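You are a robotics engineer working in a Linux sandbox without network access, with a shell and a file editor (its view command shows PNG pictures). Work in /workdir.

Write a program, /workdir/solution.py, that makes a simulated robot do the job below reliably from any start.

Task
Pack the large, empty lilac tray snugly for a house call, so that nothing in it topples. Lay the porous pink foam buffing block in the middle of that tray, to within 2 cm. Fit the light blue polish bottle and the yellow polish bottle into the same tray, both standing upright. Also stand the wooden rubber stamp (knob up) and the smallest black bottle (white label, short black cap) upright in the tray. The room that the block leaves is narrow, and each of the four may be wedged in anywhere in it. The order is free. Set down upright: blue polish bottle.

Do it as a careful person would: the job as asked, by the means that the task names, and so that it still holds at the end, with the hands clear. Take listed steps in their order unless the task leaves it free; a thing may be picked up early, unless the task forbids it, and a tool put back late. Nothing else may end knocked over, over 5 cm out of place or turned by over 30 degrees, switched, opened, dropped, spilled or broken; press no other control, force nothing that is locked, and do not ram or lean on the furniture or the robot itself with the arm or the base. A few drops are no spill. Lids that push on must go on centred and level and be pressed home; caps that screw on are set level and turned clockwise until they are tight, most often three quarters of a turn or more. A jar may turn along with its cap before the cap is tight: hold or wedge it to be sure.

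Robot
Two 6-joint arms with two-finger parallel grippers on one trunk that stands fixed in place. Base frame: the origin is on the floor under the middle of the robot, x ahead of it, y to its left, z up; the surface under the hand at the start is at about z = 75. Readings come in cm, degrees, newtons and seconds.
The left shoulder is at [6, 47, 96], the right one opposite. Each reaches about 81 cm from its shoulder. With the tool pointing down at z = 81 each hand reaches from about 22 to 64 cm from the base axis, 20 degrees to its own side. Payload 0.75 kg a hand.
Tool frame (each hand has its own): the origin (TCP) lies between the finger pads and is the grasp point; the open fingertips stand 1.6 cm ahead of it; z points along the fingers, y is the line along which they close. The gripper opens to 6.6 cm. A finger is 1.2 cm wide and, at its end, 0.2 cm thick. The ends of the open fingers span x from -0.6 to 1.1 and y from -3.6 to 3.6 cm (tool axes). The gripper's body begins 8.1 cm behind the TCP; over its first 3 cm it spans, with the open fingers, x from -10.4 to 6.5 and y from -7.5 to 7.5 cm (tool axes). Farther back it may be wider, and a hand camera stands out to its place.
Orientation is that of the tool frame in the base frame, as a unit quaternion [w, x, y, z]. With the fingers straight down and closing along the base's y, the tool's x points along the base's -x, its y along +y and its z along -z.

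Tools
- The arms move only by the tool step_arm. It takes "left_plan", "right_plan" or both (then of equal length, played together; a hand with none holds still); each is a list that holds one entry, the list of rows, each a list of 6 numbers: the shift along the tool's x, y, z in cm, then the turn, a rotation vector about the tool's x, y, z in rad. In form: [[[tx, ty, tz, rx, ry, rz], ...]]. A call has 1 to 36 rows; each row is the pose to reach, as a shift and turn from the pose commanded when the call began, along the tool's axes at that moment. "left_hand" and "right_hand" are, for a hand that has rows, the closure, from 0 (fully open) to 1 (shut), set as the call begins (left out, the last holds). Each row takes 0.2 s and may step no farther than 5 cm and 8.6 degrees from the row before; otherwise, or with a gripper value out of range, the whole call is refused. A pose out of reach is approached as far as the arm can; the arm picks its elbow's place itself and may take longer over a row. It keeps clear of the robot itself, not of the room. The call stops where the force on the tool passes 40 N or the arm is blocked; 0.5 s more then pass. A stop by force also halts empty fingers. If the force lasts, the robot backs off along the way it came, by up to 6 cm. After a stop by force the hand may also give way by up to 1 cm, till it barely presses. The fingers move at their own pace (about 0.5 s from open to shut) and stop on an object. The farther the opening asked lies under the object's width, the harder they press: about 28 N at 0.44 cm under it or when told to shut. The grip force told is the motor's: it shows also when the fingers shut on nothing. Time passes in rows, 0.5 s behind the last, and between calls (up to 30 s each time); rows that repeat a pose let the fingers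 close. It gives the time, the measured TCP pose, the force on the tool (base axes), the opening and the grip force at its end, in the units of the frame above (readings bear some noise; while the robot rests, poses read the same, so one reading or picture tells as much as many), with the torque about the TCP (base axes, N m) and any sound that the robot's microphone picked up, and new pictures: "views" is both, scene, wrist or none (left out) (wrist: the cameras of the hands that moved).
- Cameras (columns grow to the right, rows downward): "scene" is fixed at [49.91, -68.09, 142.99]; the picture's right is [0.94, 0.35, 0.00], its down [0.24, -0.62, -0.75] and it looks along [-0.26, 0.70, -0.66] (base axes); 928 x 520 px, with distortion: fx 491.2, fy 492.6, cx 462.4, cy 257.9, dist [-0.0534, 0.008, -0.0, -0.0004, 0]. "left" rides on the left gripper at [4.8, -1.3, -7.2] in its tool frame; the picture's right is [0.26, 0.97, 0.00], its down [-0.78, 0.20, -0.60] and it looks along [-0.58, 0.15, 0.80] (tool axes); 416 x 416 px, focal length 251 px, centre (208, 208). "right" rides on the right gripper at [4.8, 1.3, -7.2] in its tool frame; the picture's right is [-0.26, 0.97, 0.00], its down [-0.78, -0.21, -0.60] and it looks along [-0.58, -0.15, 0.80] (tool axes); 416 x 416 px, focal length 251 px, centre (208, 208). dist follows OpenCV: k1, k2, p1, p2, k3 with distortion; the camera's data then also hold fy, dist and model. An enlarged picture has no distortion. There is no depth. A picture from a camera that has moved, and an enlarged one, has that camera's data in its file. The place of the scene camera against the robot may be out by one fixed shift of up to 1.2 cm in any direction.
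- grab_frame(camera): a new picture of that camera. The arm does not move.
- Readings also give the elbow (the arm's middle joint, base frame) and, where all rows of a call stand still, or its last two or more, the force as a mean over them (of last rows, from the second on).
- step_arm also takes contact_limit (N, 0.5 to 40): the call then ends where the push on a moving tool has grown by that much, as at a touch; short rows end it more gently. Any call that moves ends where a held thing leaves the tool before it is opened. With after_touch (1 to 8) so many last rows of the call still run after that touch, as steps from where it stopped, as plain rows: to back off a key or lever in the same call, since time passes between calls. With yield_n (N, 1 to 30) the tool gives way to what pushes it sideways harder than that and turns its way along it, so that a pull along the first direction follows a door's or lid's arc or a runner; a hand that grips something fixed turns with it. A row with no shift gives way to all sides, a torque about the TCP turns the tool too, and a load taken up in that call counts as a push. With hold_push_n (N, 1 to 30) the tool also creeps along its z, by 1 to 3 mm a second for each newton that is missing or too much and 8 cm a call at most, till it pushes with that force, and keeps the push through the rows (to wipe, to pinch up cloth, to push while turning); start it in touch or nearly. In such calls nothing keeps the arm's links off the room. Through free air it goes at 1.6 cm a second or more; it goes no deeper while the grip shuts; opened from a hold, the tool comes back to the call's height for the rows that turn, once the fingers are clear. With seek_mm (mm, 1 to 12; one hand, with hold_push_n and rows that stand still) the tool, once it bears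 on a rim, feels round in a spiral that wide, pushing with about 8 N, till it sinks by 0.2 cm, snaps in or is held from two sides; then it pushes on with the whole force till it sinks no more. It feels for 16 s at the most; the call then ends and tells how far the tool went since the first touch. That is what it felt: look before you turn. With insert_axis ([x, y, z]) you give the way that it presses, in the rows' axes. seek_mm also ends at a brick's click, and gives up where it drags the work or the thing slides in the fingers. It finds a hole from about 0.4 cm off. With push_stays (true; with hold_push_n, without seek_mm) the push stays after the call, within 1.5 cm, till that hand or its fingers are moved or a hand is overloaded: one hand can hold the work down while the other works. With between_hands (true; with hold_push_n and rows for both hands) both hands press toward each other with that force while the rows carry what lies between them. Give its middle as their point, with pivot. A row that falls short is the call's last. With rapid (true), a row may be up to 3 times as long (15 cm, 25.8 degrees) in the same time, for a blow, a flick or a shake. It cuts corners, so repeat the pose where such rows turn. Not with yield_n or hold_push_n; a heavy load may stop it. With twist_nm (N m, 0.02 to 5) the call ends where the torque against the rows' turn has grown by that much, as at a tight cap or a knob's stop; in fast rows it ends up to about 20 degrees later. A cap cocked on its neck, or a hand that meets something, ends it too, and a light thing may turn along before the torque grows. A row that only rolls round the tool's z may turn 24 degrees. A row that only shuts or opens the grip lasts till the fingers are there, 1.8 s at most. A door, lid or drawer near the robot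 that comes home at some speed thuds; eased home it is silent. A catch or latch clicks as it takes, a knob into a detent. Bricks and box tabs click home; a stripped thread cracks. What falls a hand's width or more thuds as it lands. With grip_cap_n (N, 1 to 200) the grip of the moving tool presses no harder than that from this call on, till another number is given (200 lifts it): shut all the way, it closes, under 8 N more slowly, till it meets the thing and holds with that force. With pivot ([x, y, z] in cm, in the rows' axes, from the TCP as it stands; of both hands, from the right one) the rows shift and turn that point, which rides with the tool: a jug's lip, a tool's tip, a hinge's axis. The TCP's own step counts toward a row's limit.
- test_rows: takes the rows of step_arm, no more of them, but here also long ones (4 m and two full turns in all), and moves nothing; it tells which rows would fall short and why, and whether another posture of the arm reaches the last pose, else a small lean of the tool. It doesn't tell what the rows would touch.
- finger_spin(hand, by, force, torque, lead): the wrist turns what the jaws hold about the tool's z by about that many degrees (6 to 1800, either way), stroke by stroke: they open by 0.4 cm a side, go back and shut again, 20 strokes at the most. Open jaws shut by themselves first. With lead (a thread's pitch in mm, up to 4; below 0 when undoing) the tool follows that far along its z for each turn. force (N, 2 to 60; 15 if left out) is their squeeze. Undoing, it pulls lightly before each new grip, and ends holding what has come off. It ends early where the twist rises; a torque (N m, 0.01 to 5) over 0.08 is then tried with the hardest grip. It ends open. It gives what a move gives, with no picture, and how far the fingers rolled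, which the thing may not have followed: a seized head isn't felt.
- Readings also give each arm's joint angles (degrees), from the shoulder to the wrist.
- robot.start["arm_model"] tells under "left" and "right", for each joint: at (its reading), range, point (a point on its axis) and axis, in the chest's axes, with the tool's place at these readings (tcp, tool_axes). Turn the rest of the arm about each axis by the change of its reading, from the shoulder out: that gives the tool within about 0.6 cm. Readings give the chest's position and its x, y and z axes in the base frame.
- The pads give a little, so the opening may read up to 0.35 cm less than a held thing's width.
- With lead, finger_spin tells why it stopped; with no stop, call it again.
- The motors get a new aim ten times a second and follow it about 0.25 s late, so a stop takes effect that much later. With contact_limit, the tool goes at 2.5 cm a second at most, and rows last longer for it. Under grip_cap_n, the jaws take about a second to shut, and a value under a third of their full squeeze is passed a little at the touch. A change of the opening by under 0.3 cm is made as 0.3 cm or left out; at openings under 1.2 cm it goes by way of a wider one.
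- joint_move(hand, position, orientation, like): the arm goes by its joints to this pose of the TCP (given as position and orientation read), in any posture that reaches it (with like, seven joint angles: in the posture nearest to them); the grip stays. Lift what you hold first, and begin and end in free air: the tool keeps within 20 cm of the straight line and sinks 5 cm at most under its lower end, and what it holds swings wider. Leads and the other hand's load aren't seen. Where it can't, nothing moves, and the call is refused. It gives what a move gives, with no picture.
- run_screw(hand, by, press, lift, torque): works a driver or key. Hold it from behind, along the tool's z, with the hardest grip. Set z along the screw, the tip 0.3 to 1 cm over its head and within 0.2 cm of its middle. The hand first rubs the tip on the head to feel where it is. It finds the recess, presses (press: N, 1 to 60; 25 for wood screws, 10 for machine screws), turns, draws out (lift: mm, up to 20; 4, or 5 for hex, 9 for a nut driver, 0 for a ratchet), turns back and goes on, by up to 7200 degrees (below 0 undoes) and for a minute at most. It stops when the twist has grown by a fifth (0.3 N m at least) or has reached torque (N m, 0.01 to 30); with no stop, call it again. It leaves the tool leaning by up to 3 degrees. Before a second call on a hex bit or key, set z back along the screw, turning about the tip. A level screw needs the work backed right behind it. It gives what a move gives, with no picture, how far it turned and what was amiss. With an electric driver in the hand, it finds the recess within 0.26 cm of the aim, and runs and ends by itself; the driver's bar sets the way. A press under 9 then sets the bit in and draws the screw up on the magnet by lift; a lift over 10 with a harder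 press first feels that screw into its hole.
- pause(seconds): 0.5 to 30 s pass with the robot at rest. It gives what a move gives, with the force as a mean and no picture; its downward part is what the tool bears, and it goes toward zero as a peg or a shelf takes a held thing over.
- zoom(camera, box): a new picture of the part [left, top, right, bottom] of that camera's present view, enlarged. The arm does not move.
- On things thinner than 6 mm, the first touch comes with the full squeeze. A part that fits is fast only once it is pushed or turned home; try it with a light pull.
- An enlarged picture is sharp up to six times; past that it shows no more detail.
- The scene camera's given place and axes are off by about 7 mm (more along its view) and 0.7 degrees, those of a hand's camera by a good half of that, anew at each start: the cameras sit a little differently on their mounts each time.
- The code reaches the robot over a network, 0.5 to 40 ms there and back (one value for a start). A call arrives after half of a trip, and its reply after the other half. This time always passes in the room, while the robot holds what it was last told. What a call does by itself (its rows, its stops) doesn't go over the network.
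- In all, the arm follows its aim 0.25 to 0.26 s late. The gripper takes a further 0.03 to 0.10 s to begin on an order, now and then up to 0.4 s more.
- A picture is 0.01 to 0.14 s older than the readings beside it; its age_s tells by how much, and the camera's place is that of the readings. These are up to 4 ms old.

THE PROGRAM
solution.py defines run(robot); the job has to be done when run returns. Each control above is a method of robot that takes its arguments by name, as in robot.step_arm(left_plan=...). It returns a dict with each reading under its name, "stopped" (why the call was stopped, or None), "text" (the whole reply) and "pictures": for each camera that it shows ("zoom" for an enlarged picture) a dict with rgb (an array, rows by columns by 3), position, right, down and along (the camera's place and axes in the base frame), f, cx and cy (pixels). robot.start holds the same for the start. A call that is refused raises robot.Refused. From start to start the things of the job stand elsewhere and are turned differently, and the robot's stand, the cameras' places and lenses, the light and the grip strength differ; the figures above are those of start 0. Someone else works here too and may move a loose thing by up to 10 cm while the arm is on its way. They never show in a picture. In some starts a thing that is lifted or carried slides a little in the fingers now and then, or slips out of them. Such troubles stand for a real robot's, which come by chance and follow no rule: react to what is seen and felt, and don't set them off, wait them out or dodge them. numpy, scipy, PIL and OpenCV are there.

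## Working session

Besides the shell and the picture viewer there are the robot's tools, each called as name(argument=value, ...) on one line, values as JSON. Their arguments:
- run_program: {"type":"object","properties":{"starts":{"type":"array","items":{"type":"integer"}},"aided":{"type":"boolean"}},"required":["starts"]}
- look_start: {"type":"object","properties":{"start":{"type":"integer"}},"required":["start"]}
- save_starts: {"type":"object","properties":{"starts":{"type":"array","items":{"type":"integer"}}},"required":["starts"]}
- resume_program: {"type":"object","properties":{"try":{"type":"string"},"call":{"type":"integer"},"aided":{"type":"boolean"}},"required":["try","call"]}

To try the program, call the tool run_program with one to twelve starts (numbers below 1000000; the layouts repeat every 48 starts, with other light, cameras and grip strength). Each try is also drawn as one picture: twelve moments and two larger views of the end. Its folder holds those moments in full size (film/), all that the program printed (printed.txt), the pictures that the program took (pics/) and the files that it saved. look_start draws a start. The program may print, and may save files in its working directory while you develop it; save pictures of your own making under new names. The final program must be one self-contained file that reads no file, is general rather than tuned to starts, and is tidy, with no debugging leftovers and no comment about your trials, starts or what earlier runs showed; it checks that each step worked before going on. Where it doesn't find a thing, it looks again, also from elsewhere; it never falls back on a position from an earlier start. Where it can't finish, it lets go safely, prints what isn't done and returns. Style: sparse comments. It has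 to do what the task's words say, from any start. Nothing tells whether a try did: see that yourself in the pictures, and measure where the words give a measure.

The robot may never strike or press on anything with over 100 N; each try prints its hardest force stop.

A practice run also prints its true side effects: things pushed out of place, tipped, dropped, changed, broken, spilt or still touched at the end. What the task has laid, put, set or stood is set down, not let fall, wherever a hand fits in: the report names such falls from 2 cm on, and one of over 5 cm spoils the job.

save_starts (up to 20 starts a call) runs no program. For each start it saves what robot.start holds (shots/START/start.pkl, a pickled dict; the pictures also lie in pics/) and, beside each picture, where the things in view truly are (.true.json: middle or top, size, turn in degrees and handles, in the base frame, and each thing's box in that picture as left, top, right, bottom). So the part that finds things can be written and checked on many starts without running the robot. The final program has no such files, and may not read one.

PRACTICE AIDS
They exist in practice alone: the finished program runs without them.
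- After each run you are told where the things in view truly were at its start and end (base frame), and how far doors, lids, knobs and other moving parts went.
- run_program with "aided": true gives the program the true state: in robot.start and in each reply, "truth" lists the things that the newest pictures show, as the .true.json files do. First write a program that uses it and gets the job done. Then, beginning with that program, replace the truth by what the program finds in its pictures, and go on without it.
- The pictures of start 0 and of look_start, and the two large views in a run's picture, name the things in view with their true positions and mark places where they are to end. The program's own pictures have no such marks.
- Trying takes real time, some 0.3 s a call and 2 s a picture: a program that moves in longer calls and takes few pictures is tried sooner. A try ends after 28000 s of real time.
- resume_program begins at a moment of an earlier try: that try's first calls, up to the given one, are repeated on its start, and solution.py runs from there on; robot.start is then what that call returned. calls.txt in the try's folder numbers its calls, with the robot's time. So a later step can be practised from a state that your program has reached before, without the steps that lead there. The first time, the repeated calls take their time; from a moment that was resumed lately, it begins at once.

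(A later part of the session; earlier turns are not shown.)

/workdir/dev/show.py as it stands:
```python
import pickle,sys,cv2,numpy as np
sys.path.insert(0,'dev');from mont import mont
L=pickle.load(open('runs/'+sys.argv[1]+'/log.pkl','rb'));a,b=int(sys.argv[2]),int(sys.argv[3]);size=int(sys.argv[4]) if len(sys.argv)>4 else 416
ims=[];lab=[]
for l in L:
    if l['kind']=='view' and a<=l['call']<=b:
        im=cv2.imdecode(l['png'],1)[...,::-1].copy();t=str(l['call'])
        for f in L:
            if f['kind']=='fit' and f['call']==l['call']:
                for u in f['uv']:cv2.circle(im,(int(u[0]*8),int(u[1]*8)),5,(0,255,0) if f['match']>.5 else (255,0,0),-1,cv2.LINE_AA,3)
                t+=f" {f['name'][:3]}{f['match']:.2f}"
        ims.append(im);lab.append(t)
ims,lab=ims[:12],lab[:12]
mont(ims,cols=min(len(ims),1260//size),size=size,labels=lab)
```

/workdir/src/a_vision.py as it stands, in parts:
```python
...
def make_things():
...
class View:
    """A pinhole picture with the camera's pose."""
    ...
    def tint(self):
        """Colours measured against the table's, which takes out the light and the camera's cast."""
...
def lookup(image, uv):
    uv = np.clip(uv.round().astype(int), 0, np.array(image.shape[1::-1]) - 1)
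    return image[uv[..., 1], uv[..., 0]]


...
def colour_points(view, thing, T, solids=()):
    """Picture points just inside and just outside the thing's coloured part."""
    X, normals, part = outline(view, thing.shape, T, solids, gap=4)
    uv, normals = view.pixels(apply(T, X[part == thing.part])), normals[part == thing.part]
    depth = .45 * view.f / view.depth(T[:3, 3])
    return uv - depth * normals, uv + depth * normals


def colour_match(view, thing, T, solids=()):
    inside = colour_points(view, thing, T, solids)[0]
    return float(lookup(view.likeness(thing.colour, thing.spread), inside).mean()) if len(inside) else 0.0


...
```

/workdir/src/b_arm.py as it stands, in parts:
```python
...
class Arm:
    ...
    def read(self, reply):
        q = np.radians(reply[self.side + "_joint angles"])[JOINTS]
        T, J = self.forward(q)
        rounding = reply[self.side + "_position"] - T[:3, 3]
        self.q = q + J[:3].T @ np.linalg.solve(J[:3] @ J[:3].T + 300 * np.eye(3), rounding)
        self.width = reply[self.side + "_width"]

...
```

run_program(starts=[0,1,2,3,4,5], aided=true)

```text
start 0: the program ran to its end; ended at 332 s after 221 calls; force stops 0; side effects: none; picture: runs/012_start0/film.png
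truly, at the start (base frame, cm): buffing block middle [32.1, -11.0, 76.2], turned 0.0 degrees; swab tray top [29.3, 10.2, 75.4], turned -139.0 degrees; primer bottle middle [32.0, 27.0, 77.4], turned -90.0 degrees; rubber stamp middle [31.4, -41.0, 78.3], turned 47.0 degrees; sky polish bottle middle [40.0, 18.0, 77.4], turned -90.0 degrees; lemon polish bottle middle [40.0, -18.0, 77.4], turned -90.0 degrees; sky brush cap middle [40.0, 18.0, 78.9], turned -90.0 degrees; primer brush cap middle [32.0, 27.0, 78.7], turned -90.0 degrees; lemon brush cap middle [40.0, -18.0, 78.9], turned -90.0 degrees; swab tray middle [29.3, 10.2, 75.9], turned -139.0 degrees; practice nail middle [50.5, -21.5, 78.6], turned 0.0 degrees; ninety second button middle [52.0, 39.0, 85.0], slid to -0.0 (shut 0.0, open 0.2); gold nail stand middle [50.5, -21.5, 76.8], turned 0.0 degrees; practice nail middle [51.1, -26.7, 78.6], turned 0.0 degrees; sixty second button middle [52.0, 43.0, 85.0], slid to -0.0 (shut 0.0, open 0.2); practice nail middle [50.5, -31.9, 78.6], turned 0.0 degrees
truly, at the end (base frame, cm): buffing block middle [30.1, 9.4, 76.6], turned 52.0 degrees; swab tray top [29.3, 10.2, 75.4], turned -139.0 degrees; primer bottle middle [34.2, 10.6, 77.8], turned -94.0 degrees; rubber stamp middle [29.8, 13.3, 78.7], turned 42.0 degrees; sky polish bottle middle [26.9, 11.6, 77.8], turned -72.0 degrees; lemon polish bottle middle [25.3, 9.1, 77.8], turned -63.0 degrees; ninety second button middle [52.0, 39.0, 85.0], slid to -0.0 (shut 0.0, open 0.2); sixty second button middle [52.0, 43.0, 85.0], slid to -0.0 (shut 0.0, open 0.2); thirty second button middle [52.0, 47.0, 85.0], slid to -0.0 (shut 0.0, open 0.2); practice nail middle [51.1, -37.1, 78.6], turned 0.0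 degrees; practice nail middle [50.5, -31.9, 78.6], turned 0.0 degrees; sky brush cap middle [26.9, 11.6, 79.3], turned -72.0 degrees; black nail stand middle [51.1, -37.1, 76.8], turned 0.0 degrees; practice nail middle [51.1, -26.7, 78.6], turned 0.0 degrees; pink nail stand middle [50.5, -31.9, 76.8], turned 0.0 degrees; primer brush cap middle [34.2, 10.6, 79.1], turned -94.0 degrees
truly, parts that move: ninety second button slides from 0 (shut) to 2 (open) mm: -0 at the start, -0 to -0 on the way, -0 at the end; sixty second button slides from 0 (shut) to 2 (open) mm: -0 at the start, -0 to -0 on the way, -0 at the end; thirty second button slides from 0 (shut) to 2 (open) mm: -0 at the start, -0 to -0 on the way, -0 at the end; rhinestone box lid turns from 0 (shut) to 115 (open) degrees: -0 at the start, -0 to -0 on the way, -0 at the end
All five things are in the tray.
[221] END real 489s

start 1: the program ran to its end; ended at 316 s after 237 calls; force stops 0; side effects: none; picture: runs/012_start1/film.png
truly, at the start (base frame, cm): buffing block middle [29.5, -1.4, 76.2], turned 0.0 degrees; swab tray top [43.3, 11.1, 75.4], turned 173.0 degrees; primer bottle middle [37.0, 32.0, 77.4], turned -90.0 degrees; rubber stamp middle [41.8, -31.9, 78.3], turned -74.0 degrees; sky polish bottle middle [45.0, 23.0, 77.4], turned -90.0 degrees; lemon polish bottle middle [45.0, -13.0, 77.4], turned -90.0 degrees; lemon brush cap middle [45.0, -13.0, 78.9], turned -90.0 degrees; sky brush cap middle [45.0, 23.0, 78.9], turned -90.0 degrees; primer brush cap middle [37.0, 32.0, 78.7], turned -90.0 degrees; practice nail middle [55.5, -16.5, 78.6], turned 0.0 degrees; swab tray middle [43.3, 11.1, 75.9], turned 173.0 degrees; gold nail stand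 middle [55.5, -16.5, 76.8], turned 0.0 degrees; practice nail middle [56.1, -21.7, 78.6], turned 0.0 degrees; silver nail stand middle [56.1, -21.7, 76.8], turned 0.0 degrees; practice nail middle [55.5, -26.9, 78.6], turned 0.0 degrees; ninety second button middle [57.0, 44.0, 85.0], slid to -0.0 (shut 0.0, open 0.2)
truly, at the end (base frame, cm): buffing block middle [43.4, 10.0, 76.6], turned -19.0 degrees; swab tray top [43.4, 11.0, 75.4], turned 173.0 degrees; primer bottle middle [39.4, 8.7, 77.8], turned -103.0 degrees; rubber stamp middle [40.2, 14.2, 78.7], turned 83.0 degrees; sky polish bottle middle [43.5, 13.4, 77.8], turned -104.0 degrees; lemon polish bottle middle [47.0, 12.3, 77.8], turned -29.0 degrees; ninety second button middle [57.0, 44.0, 85.0], slid to -0.0 (shut 0.0, open 0.2); sixty second button middle [57.0, 48.0, 85.0], slid to -0.0 (shut 0.0, open 0.2); thirty second button middle [57.0, 52.0, 85.0], slid to -0.0 (shut 0.0, open 0.2); sky brush cap middle [43.5, 13.4, 79.3], turned -104.0 degrees; practice nail middle [56.1, -32.1, 78.6], turned 0.0 degrees; practice nail middle [55.5, -26.9, 78.6], turned 0.0 degrees; emery board middle [53.8, -49.5, 75.2], turned -88.0 degrees; primer brush cap middle [39.4, 8.7, 79.1], turned -103.0 degrees; lemon brush cap middle [47.0, 12.3, 79.3], turned -29.0 degrees; black nail stand middle [56.1, -32.1, 76.8], turned 0.0 degrees
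truly, parts that move: ninety second button slides from 0 (shut) to 2 (open) mm: -0 at the start, -0 to -0 on the way, -0 at the end; sixty second button slides from 0 (shut) to 2 (open) mm: -0 at the start, -0 to -0 on the way, -0 at the end; thirty second button slides from 0 (shut) to 2 (open) mm: -0 at the start, -0 to -0 on the way, -0 at the end; rhinestone box lid turns from 0 (shut) to 115 (open) degrees: -0 at the start, -0 to -0 on the way, -0 at the end
All five things are in the tray.
[237] END real 446s

start 2: the program ran to its end; ended at 377 s after 266 calls; force stops 0; side effects: none; picture: runs/012_start2/film.png
truly, at the start (base frame, cm): buffing block middle [26.8, -4.1, 76.2], turned 0.0 degrees; swab tray top [38.5, 9.9, 75.4], turned 171.0 degrees; primer bottle middle [32.0, 32.0, 77.4], turned -90.0 degrees; rubber stamp middle [29.8, -20.7, 78.3], turned 19.0 degrees; sky polish bottle middle [40.0, 23.0, 77.4], turned -90.0 degrees; lemon polish bottle middle [40.0, -13.0, 77.4], turned -90.0 degrees; lemon brush cap middle [40.0, -13.0, 78.9], turned -90.0 degrees; sky brush cap middle [40.0, 23.0, 78.9], turned -90.0 degrees; practice nail middle [50.5, -16.5, 78.6], turned 0.0 degrees; primer brush cap middle [32.0, 32.0, 78.7], turned -90.0 degrees; swab tray middle [38.5, 9.9, 75.9], turned 171.0 degrees; gold nail stand middle [50.5, -16.5, 76.8], turned 0.0 degrees; practice nail middle [51.1, -21.7, 78.6], turned 0.0 degrees; silver nail stand middle [51.1, -21.7, 76.8], turned 0.0 degrees; practice nail middle [50.5, -26.9, 78.6], turned 0.0 degrees; pink nail stand middle [50.5, -26.9, 76.8], turned 0.0 degrees
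truly, at the end (base frame, cm): buffing block middle [38.4, 9.0, 76.6], turned -21.0 degrees; swab tray top [38.6, 9.9, 75.4], turned 171.0 degrees; primer bottle middle [34.5, 7.7, 77.8], turned -96.0 degrees; rubber stamp middle [35.7, 13.2, 78.7], turned -8.0 degrees; sky polish bottle middle [39.3, 12.0, 77.8], turned -115.0 degrees; lemon polish bottle middle [42.4, 10.7, 77.8], turned -20.0 degrees; practice nail middle [51.1, -32.1, 78.6], turned 0.0 degrees; practice nail middle [50.5, -26.9, 78.6], turned 0.0 degrees; emery board middle [48.8, -49.5, 75.2], turned -88.0 degrees; black nail stand middle [51.1, -32.1, 76.8], turned 0.0 degrees; sky brush cap middle [39.3, 12.0, 79.3], turned -115.0 degrees; pink nail stand middle [50.5, -26.9, 76.8], turned 0.0 degrees; practice nail middle [51.1, -21.7, 78.6], turned 0.0 degrees; lemon brush cap middle [42.4, 10.7, 79.3], turned -20.0 degrees; primer brush cap middle [34.5, 7.7, 79.1], turned -96.0 degrees; silver nail stand middle [51.1, -21.7, 76.8], turned 0.0 degrees
truly, parts that move: ninety second button slides from 0 (shut) to 2 (open) mm: -0 at the start, -0 to -0 on the way, -0 at the end; sixty second button slides from 0 (shut) to 2 (open) mm: -0 at the start, -0 to -0 on the way, -0 at the end
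Trying again: the buffing block is no longer under the hand
All five things are in the tray.
[266] END real 540s

start 3: the program ran to its end; ended at 1123 s after 568 calls; force stops 0; side effects: none; picture: runs/012_start3/film.png
truly, at the start (base frame, cm): buffing block middle [33.2, -15.3, 76.2], turned 0.0 degrees; swab tray top [33.8, 11.6, 75.4], turned 150.0 degrees; primer bottle middle [37.0, 27.0, 77.4], turned -90.0 degrees; rubber stamp middle [27.2, -23.4, 78.3], turned 48.0 degrees; sky polish bottle middle [45.0, 18.0, 77.4], turned -90.0 degrees; lemon polish bottle middle [45.0, -18.0, 77.4], turned -90.0 degrees; lemon brush cap middle [45.0, -18.0, 78.9], turned -90.0 degrees; primer brush cap middle [37.0, 27.0, 78.7], turned -90.0 degrees; sky brush cap middle [45.0, 18.0, 78.9], turned -90.0 degrees; practice nail middle [55.5, -21.5, 78.6], turned 0.0 degrees; ninety second button middle [57.0, 39.0, 85.0], slid to -0.0 (shut 0.0, open 0.2); practice nail middle [56.1, -26.7, 78.6], turned 0.0 degrees; gold nail stand middle [55.5, -21.5, 76.8], turned 0.0 degrees; silver nail stand middle [56.1, -26.7, 76.8], turned 0.0 degrees; swab tray middle [33.8, 11.6, 75.9], turned 150.0 degrees; thirty second button middle [57.0, 47.0, 85.0], slid to -0.0 (shut 0.0, open 0.2)
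truly, at the end (base frame, cm): buffing block middle [34.5, 12.3, 76.6], turned -18.0 degrees; swab tray top [33.9, 11.5, 75.4], turned 151.0 degrees; primer bottle middle [32.1, 15.8, 77.8], turned -105.0 degrees; rubber stamp middle [29.6, 10.8, 78.7], turned 150.0 degrees; sky polish bottle middle [32.7, 9.5, 77.8], turned -106.0 degrees; lemon polish bottle middle [36.1, 8.3, 77.8], turned -1.0 degrees; primer brush cap middle [32.1, 15.8, 79.1], turned -105.0 degrees; ninety second button middle [57.0, 39.0, 85.0], slid to -0.0 (shut 0.0, open 0.2); sixty second button middle [57.0, 43.0, 85.0], slid to -0.0 (shut 0.0, open 0.2); thirty second button middle [57.0, 47.0, 85.0], slid to -0.0 (shut 0.0, open 0.2); sky brush cap middle [32.7, 9.5, 79.3], turned -106.0 degrees; practice nail middle [56.1, -37.1, 78.6], turned 0.0 degrees; practice nail middle [55.5, -31.9, 78.6], turned 0.0 degrees; lemon brush cap middle [36.1, 8.3, 79.3], turned -1.0 degrees; black nail stand middle [56.1, -37.1, 76.8], turned 0.0 degrees; practice nail middle [56.1, -26.7, 78.6], turned 0.0 degrees
truly, parts that move: ninety second button slides from 0 (shut) to 2 (open) mm: -0 at the start, -0 to -0 on the way, -0 at the end; thirty second button slides from 0 (shut) to 2 (open) mm: -0 at the start, -0 to -0 on the way, -0 at the end; rhinestone box lid turns from 0 (shut) to 115 (open) degrees: -0 at the start, -0 to -0 on the way, -0 at the end; sixty second button slides from 0 (shut) to 2 (open) mm: -0 at the start, -0 to -0 on the way, -0 at the end
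Trying again: the tray is not to be seen from above
Trying again: the tray is not to be seen from above
Trying again: the tray is not to be seen from above
Trying again: the tray is not to be seen from above
Trying again: the tray is not to be seen from above
Trying again: the tray is not to be seen from above
Trying again: the tray is not to be seen from above
Trying again: the tray is not to be seen from above
Trying again: the tray is not to be seen from above
Trying again: the tray is not to be seen from above
Trying again: the tray is not to be seen from above
Trying again: the tray is not to be seen from above
Trying again: the tray is not to be seen from above
Trying again: the tray is not to be seen from above
Trying again: the tray is not to be seen from above
Trying again: the tray is not to be seen from above
All five things are in the tray.
[568] END real 1463s

start 4: the program ran to its end; ended at 311 s after 211 calls; force stops 0; side effects: none; picture: runs/012_start4/film.png
truly, at the start (base frame, cm): buffing block middle [31.6, -7.0, 76.2], turned 0.0 degrees; swab tray top [34.8, 6.0, 75.4], turned 28.0 degrees; primer bottle middle [37.0, 32.0, 77.4], turned -90.0 degrees; rubber stamp middle [39.5, -36.7, 78.3], turned -60.0 degrees; sky polish bottle middle [45.0, 23.0, 77.4], turned -90.0 degrees; lemon polish bottle middle [45.0, -13.0, 77.4], turned -90.0 degrees; lemon brush cap middle [45.0, -13.0, 78.9], turned -90.0 degrees; sky brush cap middle [45.0, 23.0, 78.9], turned -90.0 degrees; primer brush cap middle [37.0, 32.0, 78.7], turned -90.0 degrees; swab tray middle [34.8, 6.0, 75.9], turned 28.0 degrees; practice nail middle [55.5, -16.5, 78.6], turned 0.0 degrees; practice nail middle [56.1, -21.7, 78.6], turned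 0.0 degrees; gold nail stand middle [55.5, -16.5, 76.8], turned 0.0 degrees; practice nail middle [55.5, -26.9, 78.6], turned 0.0 degrees; silver nail stand middle [56.1, -21.7, 76.8], turned 0.0 degrees; pink nail stand middle [55.5, -26.9, 76.8], turned 0.0 degrees
truly, at the end (base frame, cm): buffing block middle [35.4, 5.2, 76.6], turned 16.0 degrees; primer bottle middle [32.9, 1.7, 77.8], turned -124.0 degrees; rubber stamp middle [30.7, 7.0, 78.7], turned -62.0 degrees; sky polish bottle middle [33.7, 8.1, 77.8], turned -110.0 degrees; lemon polish bottle middle [37.0, 9.0, 77.8], turned -139.0 degrees; practice nail middle [56.1, -32.1, 78.6], turned 0.0 degrees; lemon brush cap middle [37.0, 9.0, 79.3], turned -139.0 degrees; sky brush cap middle [33.7, 8.1, 79.3], turned -110.0 degrees; practice nail middle [55.5, -26.9, 78.6], turned 0.0 degrees; emery board middle [53.8, -49.5, 75.2], turned -88.0 degrees; black nail stand middle [56.1, -32.1, 76.8], turned 0.0 degrees; pink nail stand middle [55.5, -26.9, 76.8], turned 0.0 degrees; practice nail middle [56.1, -21.7, 78.6], turned 0.0 degrees; silver nail stand middle [56.1, -21.7, 76.8], turned 0.0 degrees; practice nail middle [55.5, -16.5, 78.6], turned 0.0 degrees
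truly, parts that move: ninety second button slides from 0 (shut) to 2 (open) mm: -0 at the start, -0 to -0 on the way, -0 at the end; rhinestone box lid turns from 0 (shut) to 115 (open) degrees: -0 at the start, -0 to -0 on the way, -0 at the end
All five things are in the tray.
[211] END real 457s

start 5: the program ran to its end; ended at 429 s after 232 calls; force stops 0; side effects: none; picture: runs/012_start5/film.png
truly, at the start (base frame, cm): buffing block middle [34.5, -7.5, 76.2], turned 0.0 degrees; swab tray top [30.8, 3.9, 75.4], turned 159.0 degrees; primer bottle middle [27.0, 27.0, 77.4], turned -90.0 degrees; rubber stamp middle [38.1, -25.4, 78.3], turned -41.0 degrees; sky polish bottle middle [35.0, 18.0, 77.4], turned -90.0 degrees; lemon polish bottle middle [35.0, -18.0, 77.4], turned -90.0 degrees; lemon brush cap middle [35.0, -18.0, 78.9], turned -90.0 degrees; sky brush cap middle [35.0, 18.0, 78.9], turned -90.0 degrees; primer brush cap middle [27.0, 27.0, 78.7], turned -90.0 degrees; practice nail middle [45.5, -21.5, 78.6], turned 0.0 degrees; swab tray middle [30.8, 3.9, 75.9], turned 159.0 degrees; gold nail stand middle [45.5, -21.5, 76.8], turned 0.0 degrees; practice nail middle [46.1, -26.7, 78.6], turned 0.0 degrees; silver nail stand middle [46.1, -26.7, 76.8], turned 0.0 degrees; practice nail middle [45.5, -31.9, 78.6], turned 0.0 degrees; ninety second button middle [47.0, 39.0, 85.0], slid to -0.0 (shut 0.0, open 0.2)
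truly, at the end (base frame, cm): buffing block middle [30.7, 2.9, 76.6], turned 147.0 degrees; swab tray top [30.8, 3.9, 75.4], turned 159.0 degrees; primer bottle middle [26.4, 2.5, 77.8], turned -98.0 degrees; rubber stamp middle [28.5, 7.5, 78.7], turned -21.0 degrees; sky polish bottle middle [31.8, 6.1, 77.8], turned -113.0 degrees; lemon polish bottle middle [34.7, 4.3, 77.8], turned -30.0 degrees; practice nail middle [46.1, -37.1, 78.6], turned 0.0 degrees; practice nail middle [45.5, -31.9, 78.6], turned 0.0 degrees; black nail stand middle [46.1, -37.1, 76.8], turned 0.0 degrees; practice nail middle [46.1, -26.7, 78.6], turned 0.0 degrees; pink nail stand middle [45.5, -31.9, 76.8], turned 0.0 degrees; practice nail middle [45.5, -21.5, 78.6], turned 0.0 degrees; emery board middle [43.8, -54.5, 75.2], turned -88.0 degrees; silver nail stand middle [46.1, -26.7, 76.8], turned 0.0 degrees; gold nail stand middle [45.5, -21.5, 76.8], turned 0.0 degrees; rhinestone box lid middle [55.4, -36.5, 77.2], turned to -0.0 degrees (shut 0.0, open 115.0)
truly, parts that move: ninety second button slides from 0 (shut) to 2 (open) mm: -0 at the start, -0 to -0 on the way, -0 at the end; rhinestone box lid turns from 0 (shut) to 115 (open) degrees: -0 at the start, -0 to -0 on the way, -0 at the end
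Trying again: the buffing block is no longer under the hand
Trying again: the buffing block is not to be seen from above
All five things are in the tray.
[232] END real 587s
```

```bash
cd /workdir; grep -n -m3 TROUBLE runs/012_start3/trace.txt | cut -c1-400; grep -E "PLAN|DONE|packed" runs/012_start3/trace.txt | grep -v "fit " | tail -22 | cut -c1-200
```

```text
406:[268   389s] TROUBLE the tray is not to be seen from above {'buf': ([34.5, 12.3, 76.6], 0), 'bla': ([32.1, 15.8, 77.8], 0), 'sta': ([29.6, 10.8, 78.7], 0), 'blu': ([32.7, 9.5, 77.8], 0), 'yel': ([36.1, 8.3, 77.8], 0), 'tra': ([33.9, 11.5, 75.9], 0)}
428:[288   439s] TROUBLE the tray is not to be seen from above {'buf': ([34.5, 12.3, 76.6], 0), 'bla': ([32.1, 15.8, 77.8], 0), 'sta': ([29.6, 10.8, 78.7], 0), 'blu': ([32.7, 9.5, 77.8], 0), 'yel': ([36.1, 8.3, 77.8], 0), 'tra': ([33.9, 11.5, 75.9], 0)}
450:[308   489s] TROUBLE the tray is not to be seen from above {'buf': ([34.5, 12.3, 76.6], 0), 'bla': ([32.1, 15.8, 77.8], 0), 'sta': ([29.6, 10.8, 78.7], 0), 'blu': ([32.7, 9.5, 77.8], 0), 'yel': ([36.1, 8.3, 77.8], 0), 'tra': ([33.9, 11.5, 75.9], 0)}
[160   220s]    packed yellow bottle [-3.42  1.72 -2.62] slot [-3.25  1.65 -0.  ] true [-3.34  1.69  0.49  0.   75.4 ]
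[160   220s] PLAN stamp right at [ 26.52 -22.89  75.  ] tilt 12 reach/roll [28.28 -0.41] spot [31.  -0.5 75. ] there [49.13  0.25]
[173   241s] PLAN stamp right at [ 27.3  -23.16  84.8 ] tilt 13 reach/roll None spot [31.  -0.5 75. ] there [48.81  0.27]
[185   260s] DONE skew [array([-0.6,  1.7,  0. ]), array([-1.1, -0.4, -0. ])] shift [0.03 0.2 ] real 369s
[185   260s]    packed buffing block [-0.14 -1.04 -2.94] slot [-0.1  -1.02  0.21] true [-0.09 -1.08  0.19  0.   75.4 ]
[185   260s]    packed blue bottle [0.14 2.3  2.36] slot [ 0.26  2.25 -0.  ] true [ 0.22  2.29 -1.34  0.   75.4 ]
[185   260s]    packed yellow bottle [-3.42  1.72 -2.62] slot [-3.25  1.65 -0.  ] true [-3.34  1.69  0.49  0.   75.4 ]
[185   260s] PLAN stamp left at [30.93 -0.37 75.  ] tilt 12 reach/roll [50.17 -0.51] spot None there [40.13  0.53]
[198   284s] PLAN stamp left at [30.9  -0.74 84.25] tilt 12 reach/roll None spot None there [40.26  0.52]
[219   311s] DONE skew [array([-0.7,  1.6,  0. ]), array([-1.1, -0.4, -0. ])] shift [0.09 0.2 ] real 440s
[219   311s]    packed buffing block [-0.18 -1.07 -2.94] slot [-0.1  -1.02  0.21] true [-0.14 -0.99  0.19  0.   75.4 ]
[219   311s]    packed blue bottle [0.06 2.27 2.36] slot [ 0.26  2.25 -0.  ] true [ 0.22  2.29 -1.34  0.   75.4 ]
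[219   311s]    packed yellow bottle [-3.52  1.66 -2.62] slot [-3.25  1.65 -0.  ] true [-3.39  1.78  0.49  0.   75.4 ]
[219   311s]    packed stamp [3.41 2.64 3.13] slot [ 3.42  2.63 -0.  ] true [ 3.56  2.66 -0.02  0.   75.4 ]
[219   311s] PLAN black bottle left at [36.93 26.46 75.  ] tilt 0 reach/roll [37.65  0.07] spot None there [41.32  0.1 ]
[231   325s] PLAN black bottle left at [37.14 26.89 84.57] tilt 1 reach/roll None spot None there [41.64  0.1 ]
[250   344s] DONE skew [array([-1. ,  1.4,  0. ]), array([-1.1, -0.4, -0. ])] shift [0.1 0.2] real 486s
[250   344s]    packed buffing block [-0.17 -1.04 -2.94] slot [-0.1  -1.02  0.21] true [-0.14 -0.99  0.19  0.   75.4 ]
[250   344s]    packed blue bottle [0.1  2.27 2.36] slot [ 0.26  2.25 -0.  ] true [ 0.08  2.33 -1.34  0.   75.4 ]
[250   344s]    packed yellow bottle [-3.43  1.67 -2.62] slot [-3.25  1.65 -0.  ] true [-3.48  1.73  0.49  0.   75.4 ]
[250   344s]    packed stamp [3.44 2.66 3.15] slot [ 3.42  2.63 -0.  ] true [ 3.42  2.7  -0.02  0.   75.4 ]
[250   344s]    packed black bottle [ 3.66 -2.86  2.88] slot [ 3.78 -2.86 -0.  ] true [ 3.66 -2.89 -1.33  0.   75.4 ]
```

View /workdir/runs/012_start3/film.png

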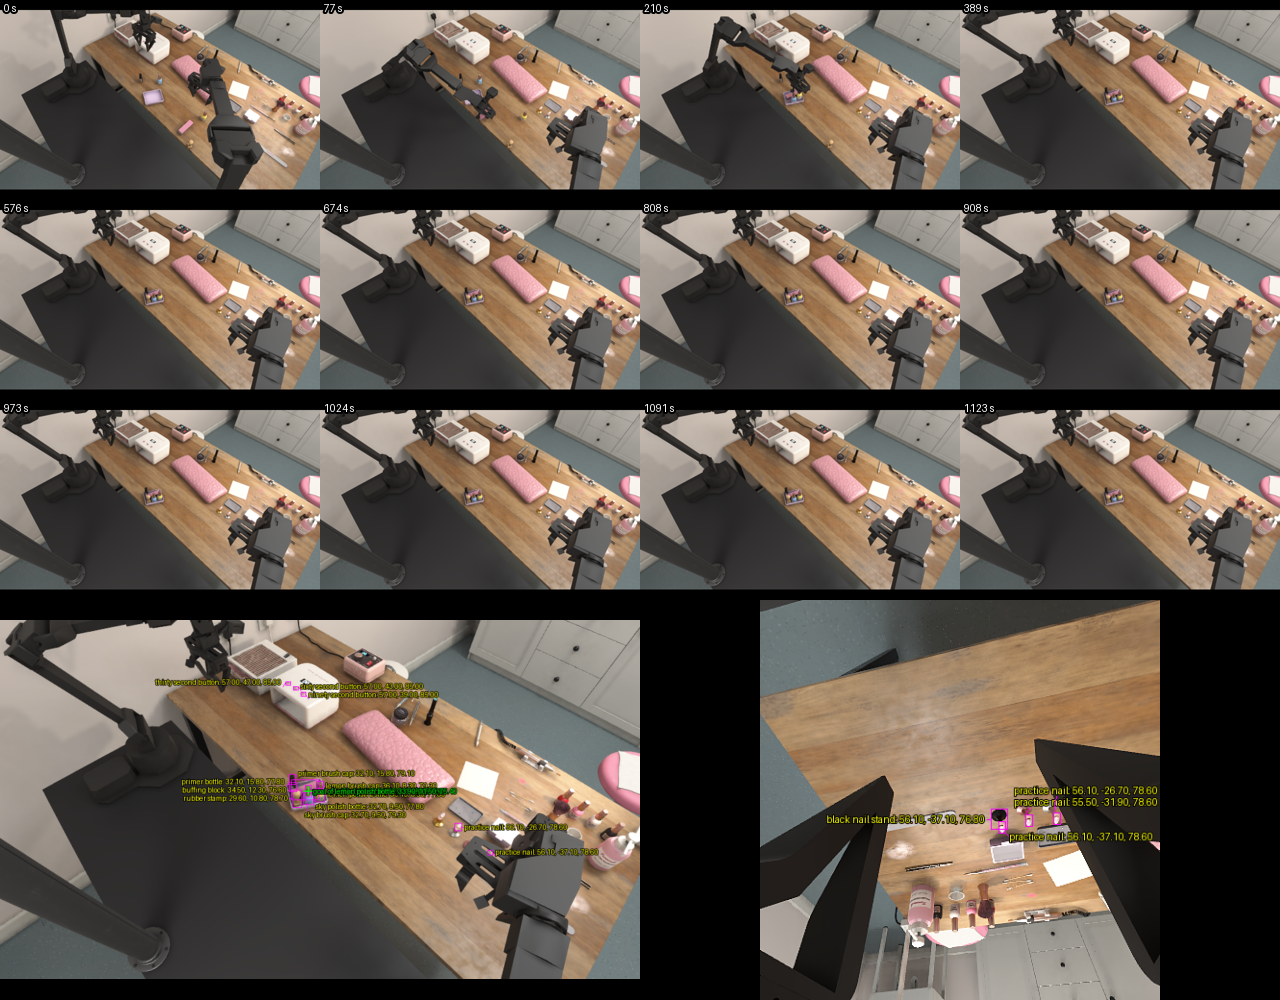

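```bash
cd /workdir && sed -n 383,406p runs/012_start3/trace.txt | cut -c1-200; python dev/show.py 012_start3 250 262 416
```

```text
[250   344s]    packed stamp [3.44 2.66 3.15] slot [ 3.42  2.63 -0.  ] true [ 3.42  2.7  -0.02  0.   75.4 ]
[250   344s]    packed black bottle [ 3.66 -2.86  2.88] slot [ 3.78 -2.86 -0.  ] true [ 3.66 -2.89 -1.33  0.   75.4 ]
[251   346s]   move l [34.93 10.22 90.5 ] miss [-0.04  0.03 -0.06] w 6.54
[252   346s]    fit sight tray m=0.99 n=102 d [ 0.03 -0.01 -0.03] rot [0.1 0.1 0.3]
[252   346s]    detect tray  0.18 [31.08 13.04 74.98]
[253   352s]   move l [34.93 10.22 96.  ] miss [-0.08 -0.05 -0.16] w 6.54
[254   352s]    detect tray  0.26 [34.1  11.32 74.7 ]
[255   358s]   move l [ 27.99  39.94 104.  ] miss [-0.22 -0.05  0.39] w 6.54
[256   358s]    detect tray  0.89 [33.99 11.4  74.98]
[257   363s]   move l [34.91 10.22 90.5 ] miss [-0.12 -0.15 -0.86] w 6.54
[258   363s]    fit sight tray m=0.99 n=106 d [ 0.05 -0.04  0.02] rot [0.1 0.1 0.8]
[258   363s]    detect tray  0.21 [31.16 12.96 75.03]
[259   368s]   move l [34.91 10.22 96.  ] miss [-0.15  0.06 -0.01] w 6.54
[260   368s]    detect tray  0.24 [32.85 12.28 74.84]
[261   374s]   move l [ 27.99  39.94 104.  ] miss [-0.18  0.    0.43] w 6.54
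[262   374s]    detect tray  0.87 [33.97 11.39 74.98]
[263   379s]   move l [34.9  10.21 90.5 ] miss [-0.23 -0.01 -0.78] w 6.54
[264   379s]    fit sight tray m=0.99 n=105 d [ 0.06  0.02 -0.02] rot [0.1 0.1 0.7]
[264   379s]    detect tray  0.22 [31.25 12.96 74.99]
[265   383s]   move l [34.9  10.21 96.  ] miss [-0.01 -0.06 -0.16] w 6.54
[266   383s]    detect tray  0.22 [34.08 11.3  74.74]
[267   389s]   move l [ 27.99  39.94 104.  ] miss [-0.17 -0.01  0.33] w 6.54
[268   389s]    detect tray  0.88 [33.98 11.39 74.98]
[268   389s] TROUBLE the tray is not to be seen from above {'buf': ([34.5, 12.3, 76.6], 0), 'bla': ([32.1, 15.8, 77.8], 0), 'sta': ([29.6, 10.8, 78.7], 0), 'blu': ([32.7, 9.5, 77.8], 0), 'yel': ([36.1
```

View /tmp/a.png

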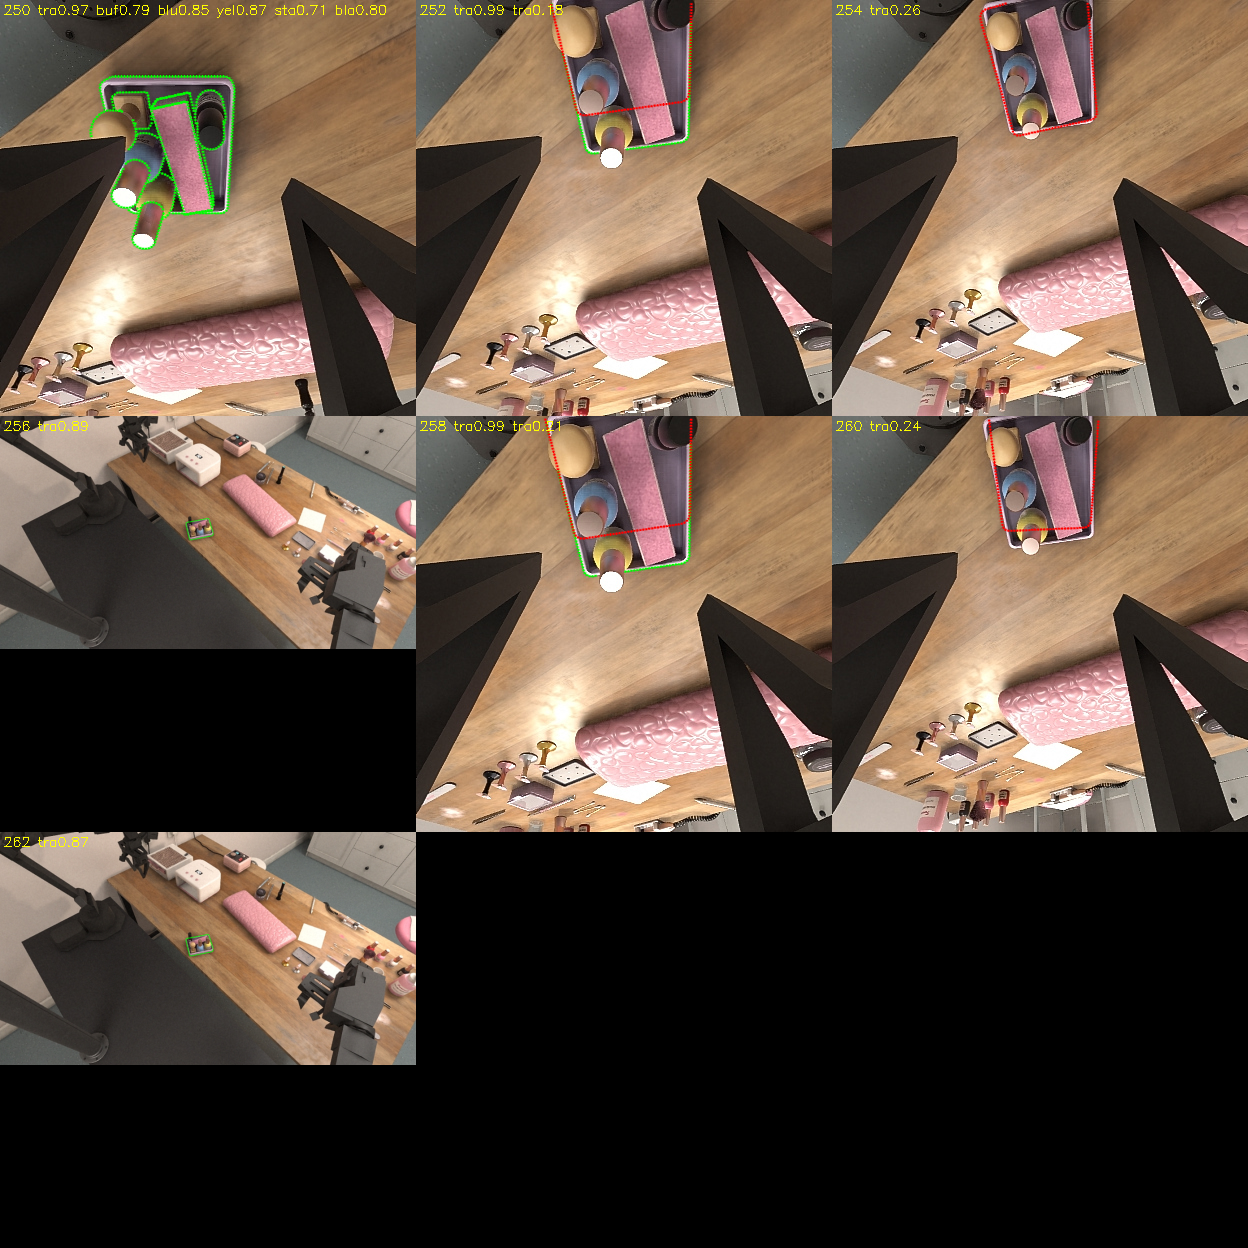

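```bash
cd /workdir && cat > dev/col.py <<'E'
import pickle,sys,glob
exec(''.join(open(f'src/{n}.py').read() for n in('a_vision',)))
np.set_printoptions(precision=2,suppress=True,linewidth=220)
TH={t.name:t for t in make_things()}
def getview(l):
    v=View(dict(rgb=cv2.imdecode(l['png'],1)[...,::-1],f=l['f'],cx=l['centre'][0]+.5,cy=l['centre'][1]+.5),l['pose']);return v
if __name__=='__main__':
  out={}
  for d in sorted(glob.glob('runs/'+sys.argv[1]+'*')):
    L=pickle.load(open(d+'/log.pkl','rb'));V={l['call']:l for l in L if l['kind']=='view'}
    for l in L:
        if l['kind']=='fit' and l['by']=='sight' and l['match']>.7 and l['call']<270 and (l['sigma'][0]>=.4):
            v=getview(V[l['call']]);v.pose=l['pose'];t=TH[l['name']]
            p=colour_points(v,t,l['T'],l['solids'])[0]
            if len(p):out.setdefault(t.name,[]).append([colour_match(v,t,l['T'],l['solids']),*np.median(lookup(v.tint(),p),0),l['match']])
  for k,v in out.items():print(k,len(v),TH[k].colour,TH[k].spread);print(np.percentile(v,[0,5,25,50,95],axis=0).T)
E
python dev/col.py 012; grep -B12 -m1 TROUBLE runs/012_start2/trace.txt | cut -c1-220;  grep -B8 -m2 TROUBLE runs/012_start5/trace.txt | cut -c1-220
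```

```text
tray 79 [-0.12  0.4   0.35] [0.07 0.12 0.4 ]
[[ 0.03  0.07  0.2   0.37  0.62]
 [-0.12 -0.08 -0.07 -0.04  0.02]
 [ 0.26  0.31  0.35  0.38  0.44]
 [-0.73 -0.6  -0.41 -0.08  0.42]
 [ 0.76  0.86  0.97  0.98  1.  ]]
buffing block 23 [0.16 0.37 0.05] [0.09 0.12 0.45]
[[ 0.68  0.7   0.8   0.84  0.9 ]
 [ 0.15  0.18  0.19  0.2   0.23]
 [ 0.33  0.33  0.34  0.35  0.37]
 [-0.15  0.02  0.08  0.16  0.39]
 [ 0.74  0.75  0.85  0.87  0.91]]
yellow bottle 37 [-0.09 -0.34  0.2 ] [0.09 0.14 0.45]
[[ 0.21  0.3   0.36  0.41  0.51]
 [-0.12 -0.12 -0.11 -0.09 -0.01]
 [-0.48 -0.46 -0.44 -0.35 -0.22]
 [-0.3  -0.28 -0.13  0.2   0.58]
 [ 0.8   0.83  0.89  0.9   0.95]]
blue bottle 18 [-0.39  0.43  0.05] [0.14 0.16 0.45]
[[ 0.41  0.43  0.52  0.62  0.73]
 [-0.38 -0.37 -0.35 -0.33 -0.15]
 [ 0.15  0.23  0.32  0.38  0.41]
 [-0.12 -0.1  -0.09 -0.06  0.02]
 [ 0.83  0.83  0.86  0.89  0.92]]
stamp 34 [-0.02 -0.06  0.05] [0.07 0.1  0.45]
[[ 0.3   0.35  0.45  0.53  0.82]
 [-0.04 -0.01  0.01  0.03  0.08]
 [-0.17 -0.17 -0.14 -0.12 -0.07]
 [-0.64 -0.5  -0.27 -0.05  0.23]
 [ 0.7   0.72  0.75  0.8   0.86]]
black bottle 18 [-0.08  0.13 -1.3 ] [0.15 0.18 0.35]
[[ 0.17  0.23  0.3   0.39  0.78]
 [-0.18 -0.18 -0.17 -0.14 -0.12]
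 [ 0.12  0.14  0.15  0.16  0.19]
 [-1.19 -1.11 -0.94 -0.77 -0.31]
 [ 0.8   0.81  0.84  0.85  0.89]]
[  7    22s]    fit calibrate fingers m=0.98 n=167 d [ 0.18  0.01 -0.3 ] rot [ 0.2 -0.   0. ]
[  9    24s]    fit calibrate fingers m=0.95 n=153 d [ 0.01  0.01 -0.04] rot [ 0.1 -0.1 -0. ]
[ 11    30s]   move r [ 28.   -39.95 103.97] miss [-0.17 -0.14  0.22] w 6.6
[ 12    32s]   move l [37.77 11.24 90.49] miss [-0.04 -0.05 -0.48] w 6.6
[ 13    32s]    fit sight tray m=0.99 n=151 d [-0.23 -0.69  0.1 ] rot [-0.7 -0.4  1.3]
[ 13    32s]    room 0.34
[ 13    32s] PLAN buffing block left at [26.88 -4.45 75.  ] tilt 22 reach/roll [53.21  1.31] spot None there [44.2   0.61]
[ 14    39s]   move l [22.93 -4.45 87.5 ] miss [ 0.17  0.1  -0.18] w 6.6
[ 15    39s]    fit sight buffing block m=0.82 n=233 d [-0.35 -0.02 -0.15] rot [-0.7 -0.5  1.3]
[ 17    43s]   move l [26.59 -4.32 87.5 ] miss [-0.08 -0.02  0.1 ] w 4.74
[ 18    45s]   move l [26.59 -4.32 80.1 ] miss [ 0.24  0.04 -0.  ] w 4.74
[ 19    45s]    fit sight buffing block m=0.02 n=425 d [0.23 0.57 0.42] rot [0.1 0.8 1.8]
[ 19    45s] TROUBLE the buffing block is no longer under the hand {'buf': ([27.0, 3.7, 76.2], 0), 'bla': ([32.0, 32.0, 77.4], 0), 'sta': ([29.8, -20.7, 78.3], 0), 'blu': ([40.0, 23.0, 77.4], 0), 'yel': ([40.0, -13.0, 77
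[ 13    35s]    room 0.34
[ 13    35s] PLAN buffing block right at [34.69 -7.91 75.  ] tilt 12 reach/roll [46.28 -1.01] spot None there [55.21  1.54]
[ 14    41s]   move l [ 28.    39.96 104.01] miss [-0.22  0.05  0.33] w 6.61
[ 15    45s]   move r [32.58 -7.9  87.5 ] miss [-0.33  0.4  -0.52] w 6.57
[ 16    45s]    fit sight buffing block m=0.89 n=235 d [-0.62  0.18  0.15] rot [-1.1  2.  -3.6]
[ 18    48s]   move r [34.69 -7.52 87.5 ] miss [-0.02  0.04 -0.12] w 4.67
[ 19    50s]   move r [34.69 -7.52 80.1 ] miss [-0.04 -0.08 -0.11] w 4.67
[ 20    50s]    fit sight buffing block m=0.12 n=390 d [0.17 0.42 0.56] rot [ 0.6 -0.5 -1.5]
[ 20    50s] TROUBLE the buffing block is no longer under the hand {'buf': ([24.7, -7.3, 76.2], 0), 'bla': ([27.0, 27.0, 77.4], 0), 'sta': ([38.1, -25.4, 78.3], 0), 'blu': ([35.0, 18.0, 77.4], 0), 'yel': ([35.0, -18.0, 7
--
[ 43   136s]    fit sight buffing block m=0.39 n=207 d [ 0.54 -0.01  0.23] rot [-0.6  0.1 -0.4]
[ 44   147s]   move l [ 28.    39.96 104.01] miss [-0.27 -0.11  0.25] w 6.61
[ 45   151s]   move r [23.16 -6.88 96.  ] miss [-0.07 -0.01 -0.67] w 6.57
[ 46   151s]    detect buffing block  0.51 [26.21 -5.99 74.68]
[ 46   151s] PLAN buffing block left at [26.21 -5.99 75.  ] tilt 22 reach/roll [54.12  1.27] spot None there [44.61  0.57]
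[ 47   159s]   move r [ 28.   -39.94 104.01] miss [-0.12 -0.24  0.32] w 6.57
[ 48   164s]   move l [22.27 -5.74 87.5 ] miss [-0.    0.09 -0.89] w 6.61
[ 49   164s]    fit sight buffing block m=0.67 n=251 d [ 0.11 -2.38 -0.49] rot [0.7 0.5 3. ]
[ 49   164s] TROUBLE the buffing block is not to be seen from above {'buf': ([24.7, -7.3, 76.2], 0), 'bla': ([27.0, 27.0, 77.4], 0), 'sta': ([38.1, -25.4, 78.3], 0), 'blu': ([35.0, 18.0, 77.4], 0), 'yel': ([35.0, -18.0, 
```

```bash
cd /workdir && awk '/^\[ 20 /,/^\[ 62 /' runs/012_start5/trace.txt | cut -c1-150; python dev/show.py 012_start5 20 60 315
```

```text
[ 20    50s]    fit sight buffing block m=0.12 n=390 d [0.17 0.42 0.56] rot [ 0.6 -0.5 -1.5]
[ 20    50s] TROUBLE the buffing block is no longer under the hand {'buf': ([24.7, -7.3, 76.2], 0), 'bla': ([27.0, 27.0, 77.4], 0), 'sta': ([38.1, -25
[ 22    55s]   move r [34.65 -7.6  87.5 ] miss [-0.03  0.01  0.06] w 4.67
[ 24    60s]   move r [ 28.   -39.94 104.01] miss [-0.29  0.05  0.36] w 6.57
[ 25    63s]   move l [30.19  5.   90.49] miss [-0.17  0.03 -0.86] w 6.61
[ 26    63s]    fit sight tray m=1.00 n=151 d [ 0.05 -0.11  0.1 ] rot [-0.1 -0.1 -0.2]
[ 26    63s]    room 0.34
[ 26    63s] PLAN buffing block right at [34.5  -7.51 75.  ] tilt 12 reach/roll [46.73 -1.08] spot None there [55.13  1.54]
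[ 27    68s]   move l [ 28.    39.96 104.01] miss [-0.1  -0.06  0.28] w 6.61
[ 28    71s]   move r [32.4  -7.37 87.5 ] miss [-0.09 -0.11 -0.94] w 6.57
[ 29    71s]    fit sight buffing block m=0.31 n=257 d [-1.22  0.05  0.13] rot [-0.2  5.7 -1.4]
[ 29    71s]    detect buffing block  0.42 [ 55.27 -12.33  75.26]
[ 29    71s]    fit sight buffing block m=0.54 n=118 d [ 0.07 -1.72  0.11] rot [-2.2 -0.1  5.3]
[ 29    71s] PLAN buffing block right at [ 55.31 -13.6   75.  ] tilt 32 reach/roll [51.07  0.67] spot None there [55.3   1.66]
[ 30    86s]   move r [ 53.04 -18.78  87.5 ] miss [ 0.02  0.12 -0.02] w 6.57
[ 31    86s]    fit sight buffing block m=0.34 n=232 d [3.52 0.79 2.87] rot [-1.3 -1.6  6.7]
[ 31    86s]    detect buffing block  0.00 None
[ 32    91s]   move r [ 49.68 -17.41  94.93] miss [ 0.12 -0.08  0.28] w 6.57
[ 33    91s]    detect buffing block  0.21 [48.93  0.73 74.79]
[ 34    97s]   move r [ 28.   -39.94 104.01] miss [-0.26 -0.12  0.2 ] w 6.57
[ 35    97s]    detect buffing block  0.93 [24.85 -7.7  75.08]
[ 35    97s] PLAN buffing block left at [24.85 -7.7  75.  ] tilt 32 reach/roll [55.19  1.4 ] spot None there [42.04  0.61]
[ 36   109s]   move l [19.19 -7.59 87.5 ] miss [-0.18 -0.09 -0.87] w 6.61
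[ 37   109s]    fit sight buffing block m=0.34 n=201 d [ 3.82 -0.88  0.42] rot [-0.3  0.4  0.4]
[ 37   109s]    detect buffing block  0.27 [28.72 -5.59 74.73]
[ 38   120s]   move l [ 28.    39.96 104.01] miss [-0.51 -0.03  0.2 ] w 6.61
[ 39   124s]   move r [25.49 -6.35 96.  ] miss [ 0.02  0.23 -0.9 ] w 6.57
[ 40   124s]    detect buffing block  0.95 [24.5  -5.92 75.53]
[ 40   124s] PLAN buffing block left at [24.5  -5.92 75.  ] tilt 22 reach/roll [53.66  1.3 ] spot None there [44.61  0.57]
[ 41   131s]   move r [ 28.   -39.94 104.01] miss [-0.21  0.04  0.38] w 6.57
[ 42   136s]   move l [20.56 -5.67 87.5 ] miss [-0.15 -0.02 -1.21] w 6.61
[ 43   136s]    fit sight buffing block m=0.44 n=251 d [ 2.83 -2.44  0.46] rot [-0.3 -0.   3.6]
[ 43   136s]    detect buffing block  0.40 [22.57 -8.26 75.34]
[ 43   136s]    fit sight buffing block m=0.39 n=207 d [ 0.54 -0.01  0.23] rot [-0.6  0.1 -0.4]
[ 44   147s]   move l [ 28.    39.96 104.01] miss [-0.27 -0.11  0.25] w 6.61
[ 45   151s]   move r [23.16 -6.88 96.  ] miss [-0.07 -0.01 -0.67] w 6.57
[ 46   151s]    detect buffing block  0.51 [26.21 -5.99 74.68]
[ 46   151s] PLAN buffing block left at [26.21 -5.99 75.  ] tilt 22 reach/roll [54.12  1.27] spot None there [44.61  0.57]
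[ 47   159s]   move r [ 28.   -39.94 104.01] miss [-0.12 -0.24  0.32] w 6.57
[ 48   164s]   move l [22.27 -5.74 87.5 ] miss [-0.    0.09 -0.89] w 6.61
[ 49   164s]    fit sight buffing block m=0.67 n=251 d [ 0.11 -2.38 -0.49] rot [0.7 0.5 3. ]
[ 49   164s] TROUBLE the buffing block is not to be seen from above {'buf': ([24.7, -7.3, 76.2], 0), 'bla': ([27.0, 27.0, 77.4], 0), 'sta': ([38.1, -2
[ 50   167s]   move l [22.27 -5.65 93.53] miss [-0.1  -0.   -0.22] w 6.61
[ 53   174s]   move l [30.21  4.91 90.49] miss [-0.23 -0.17  0.3 ] w 6.61
[ 54   174s]    fit sight tray m=0.99 n=141 d [ 0.14 -0.18  0.44] rot [-0.4 -0.2 -0. ]
[ 54   174s]    room 0.34
[ 54   174s] PLAN buffing block right at [26.41 -8.51 75.  ] tilt 12 reach/roll [41.91 -1.18] spot None there [55.11  1.54]
[ 55   178s]   move l [ 28.    39.96 104.01] miss [-0.24 -0.11  0.22] w 6.61
[ 56   182s]   move r [24.31 -8.49 87.5 ] miss [-0.15  0.1  -0.69] w 6.57
[ 57   182s]    fit sight buffing block m=0.69 n=197 d [-1.36  1.68  0.1 ] rot [ 1.2  3.3 -3.7]
[ 59   186s]   move r [25.92 -7.11 87.5 ] miss [ 0.01 -0.02  0.  ] w 4.83
[ 60   188s]   move r [25.92 -7.11 80.1 ] miss [-0.11 -0.15 -0.18] w 4.83
[ 61   188s]    fit sight buffing block m=0.62 n=428 d [-0.35 -0.13 -0.03] rot [ 2.7 -0.7 -0.3]
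[ 62   190s]   move r [25.5  -7.47 77.44] miss [0.16 0.03 0.03] w 4.83
```

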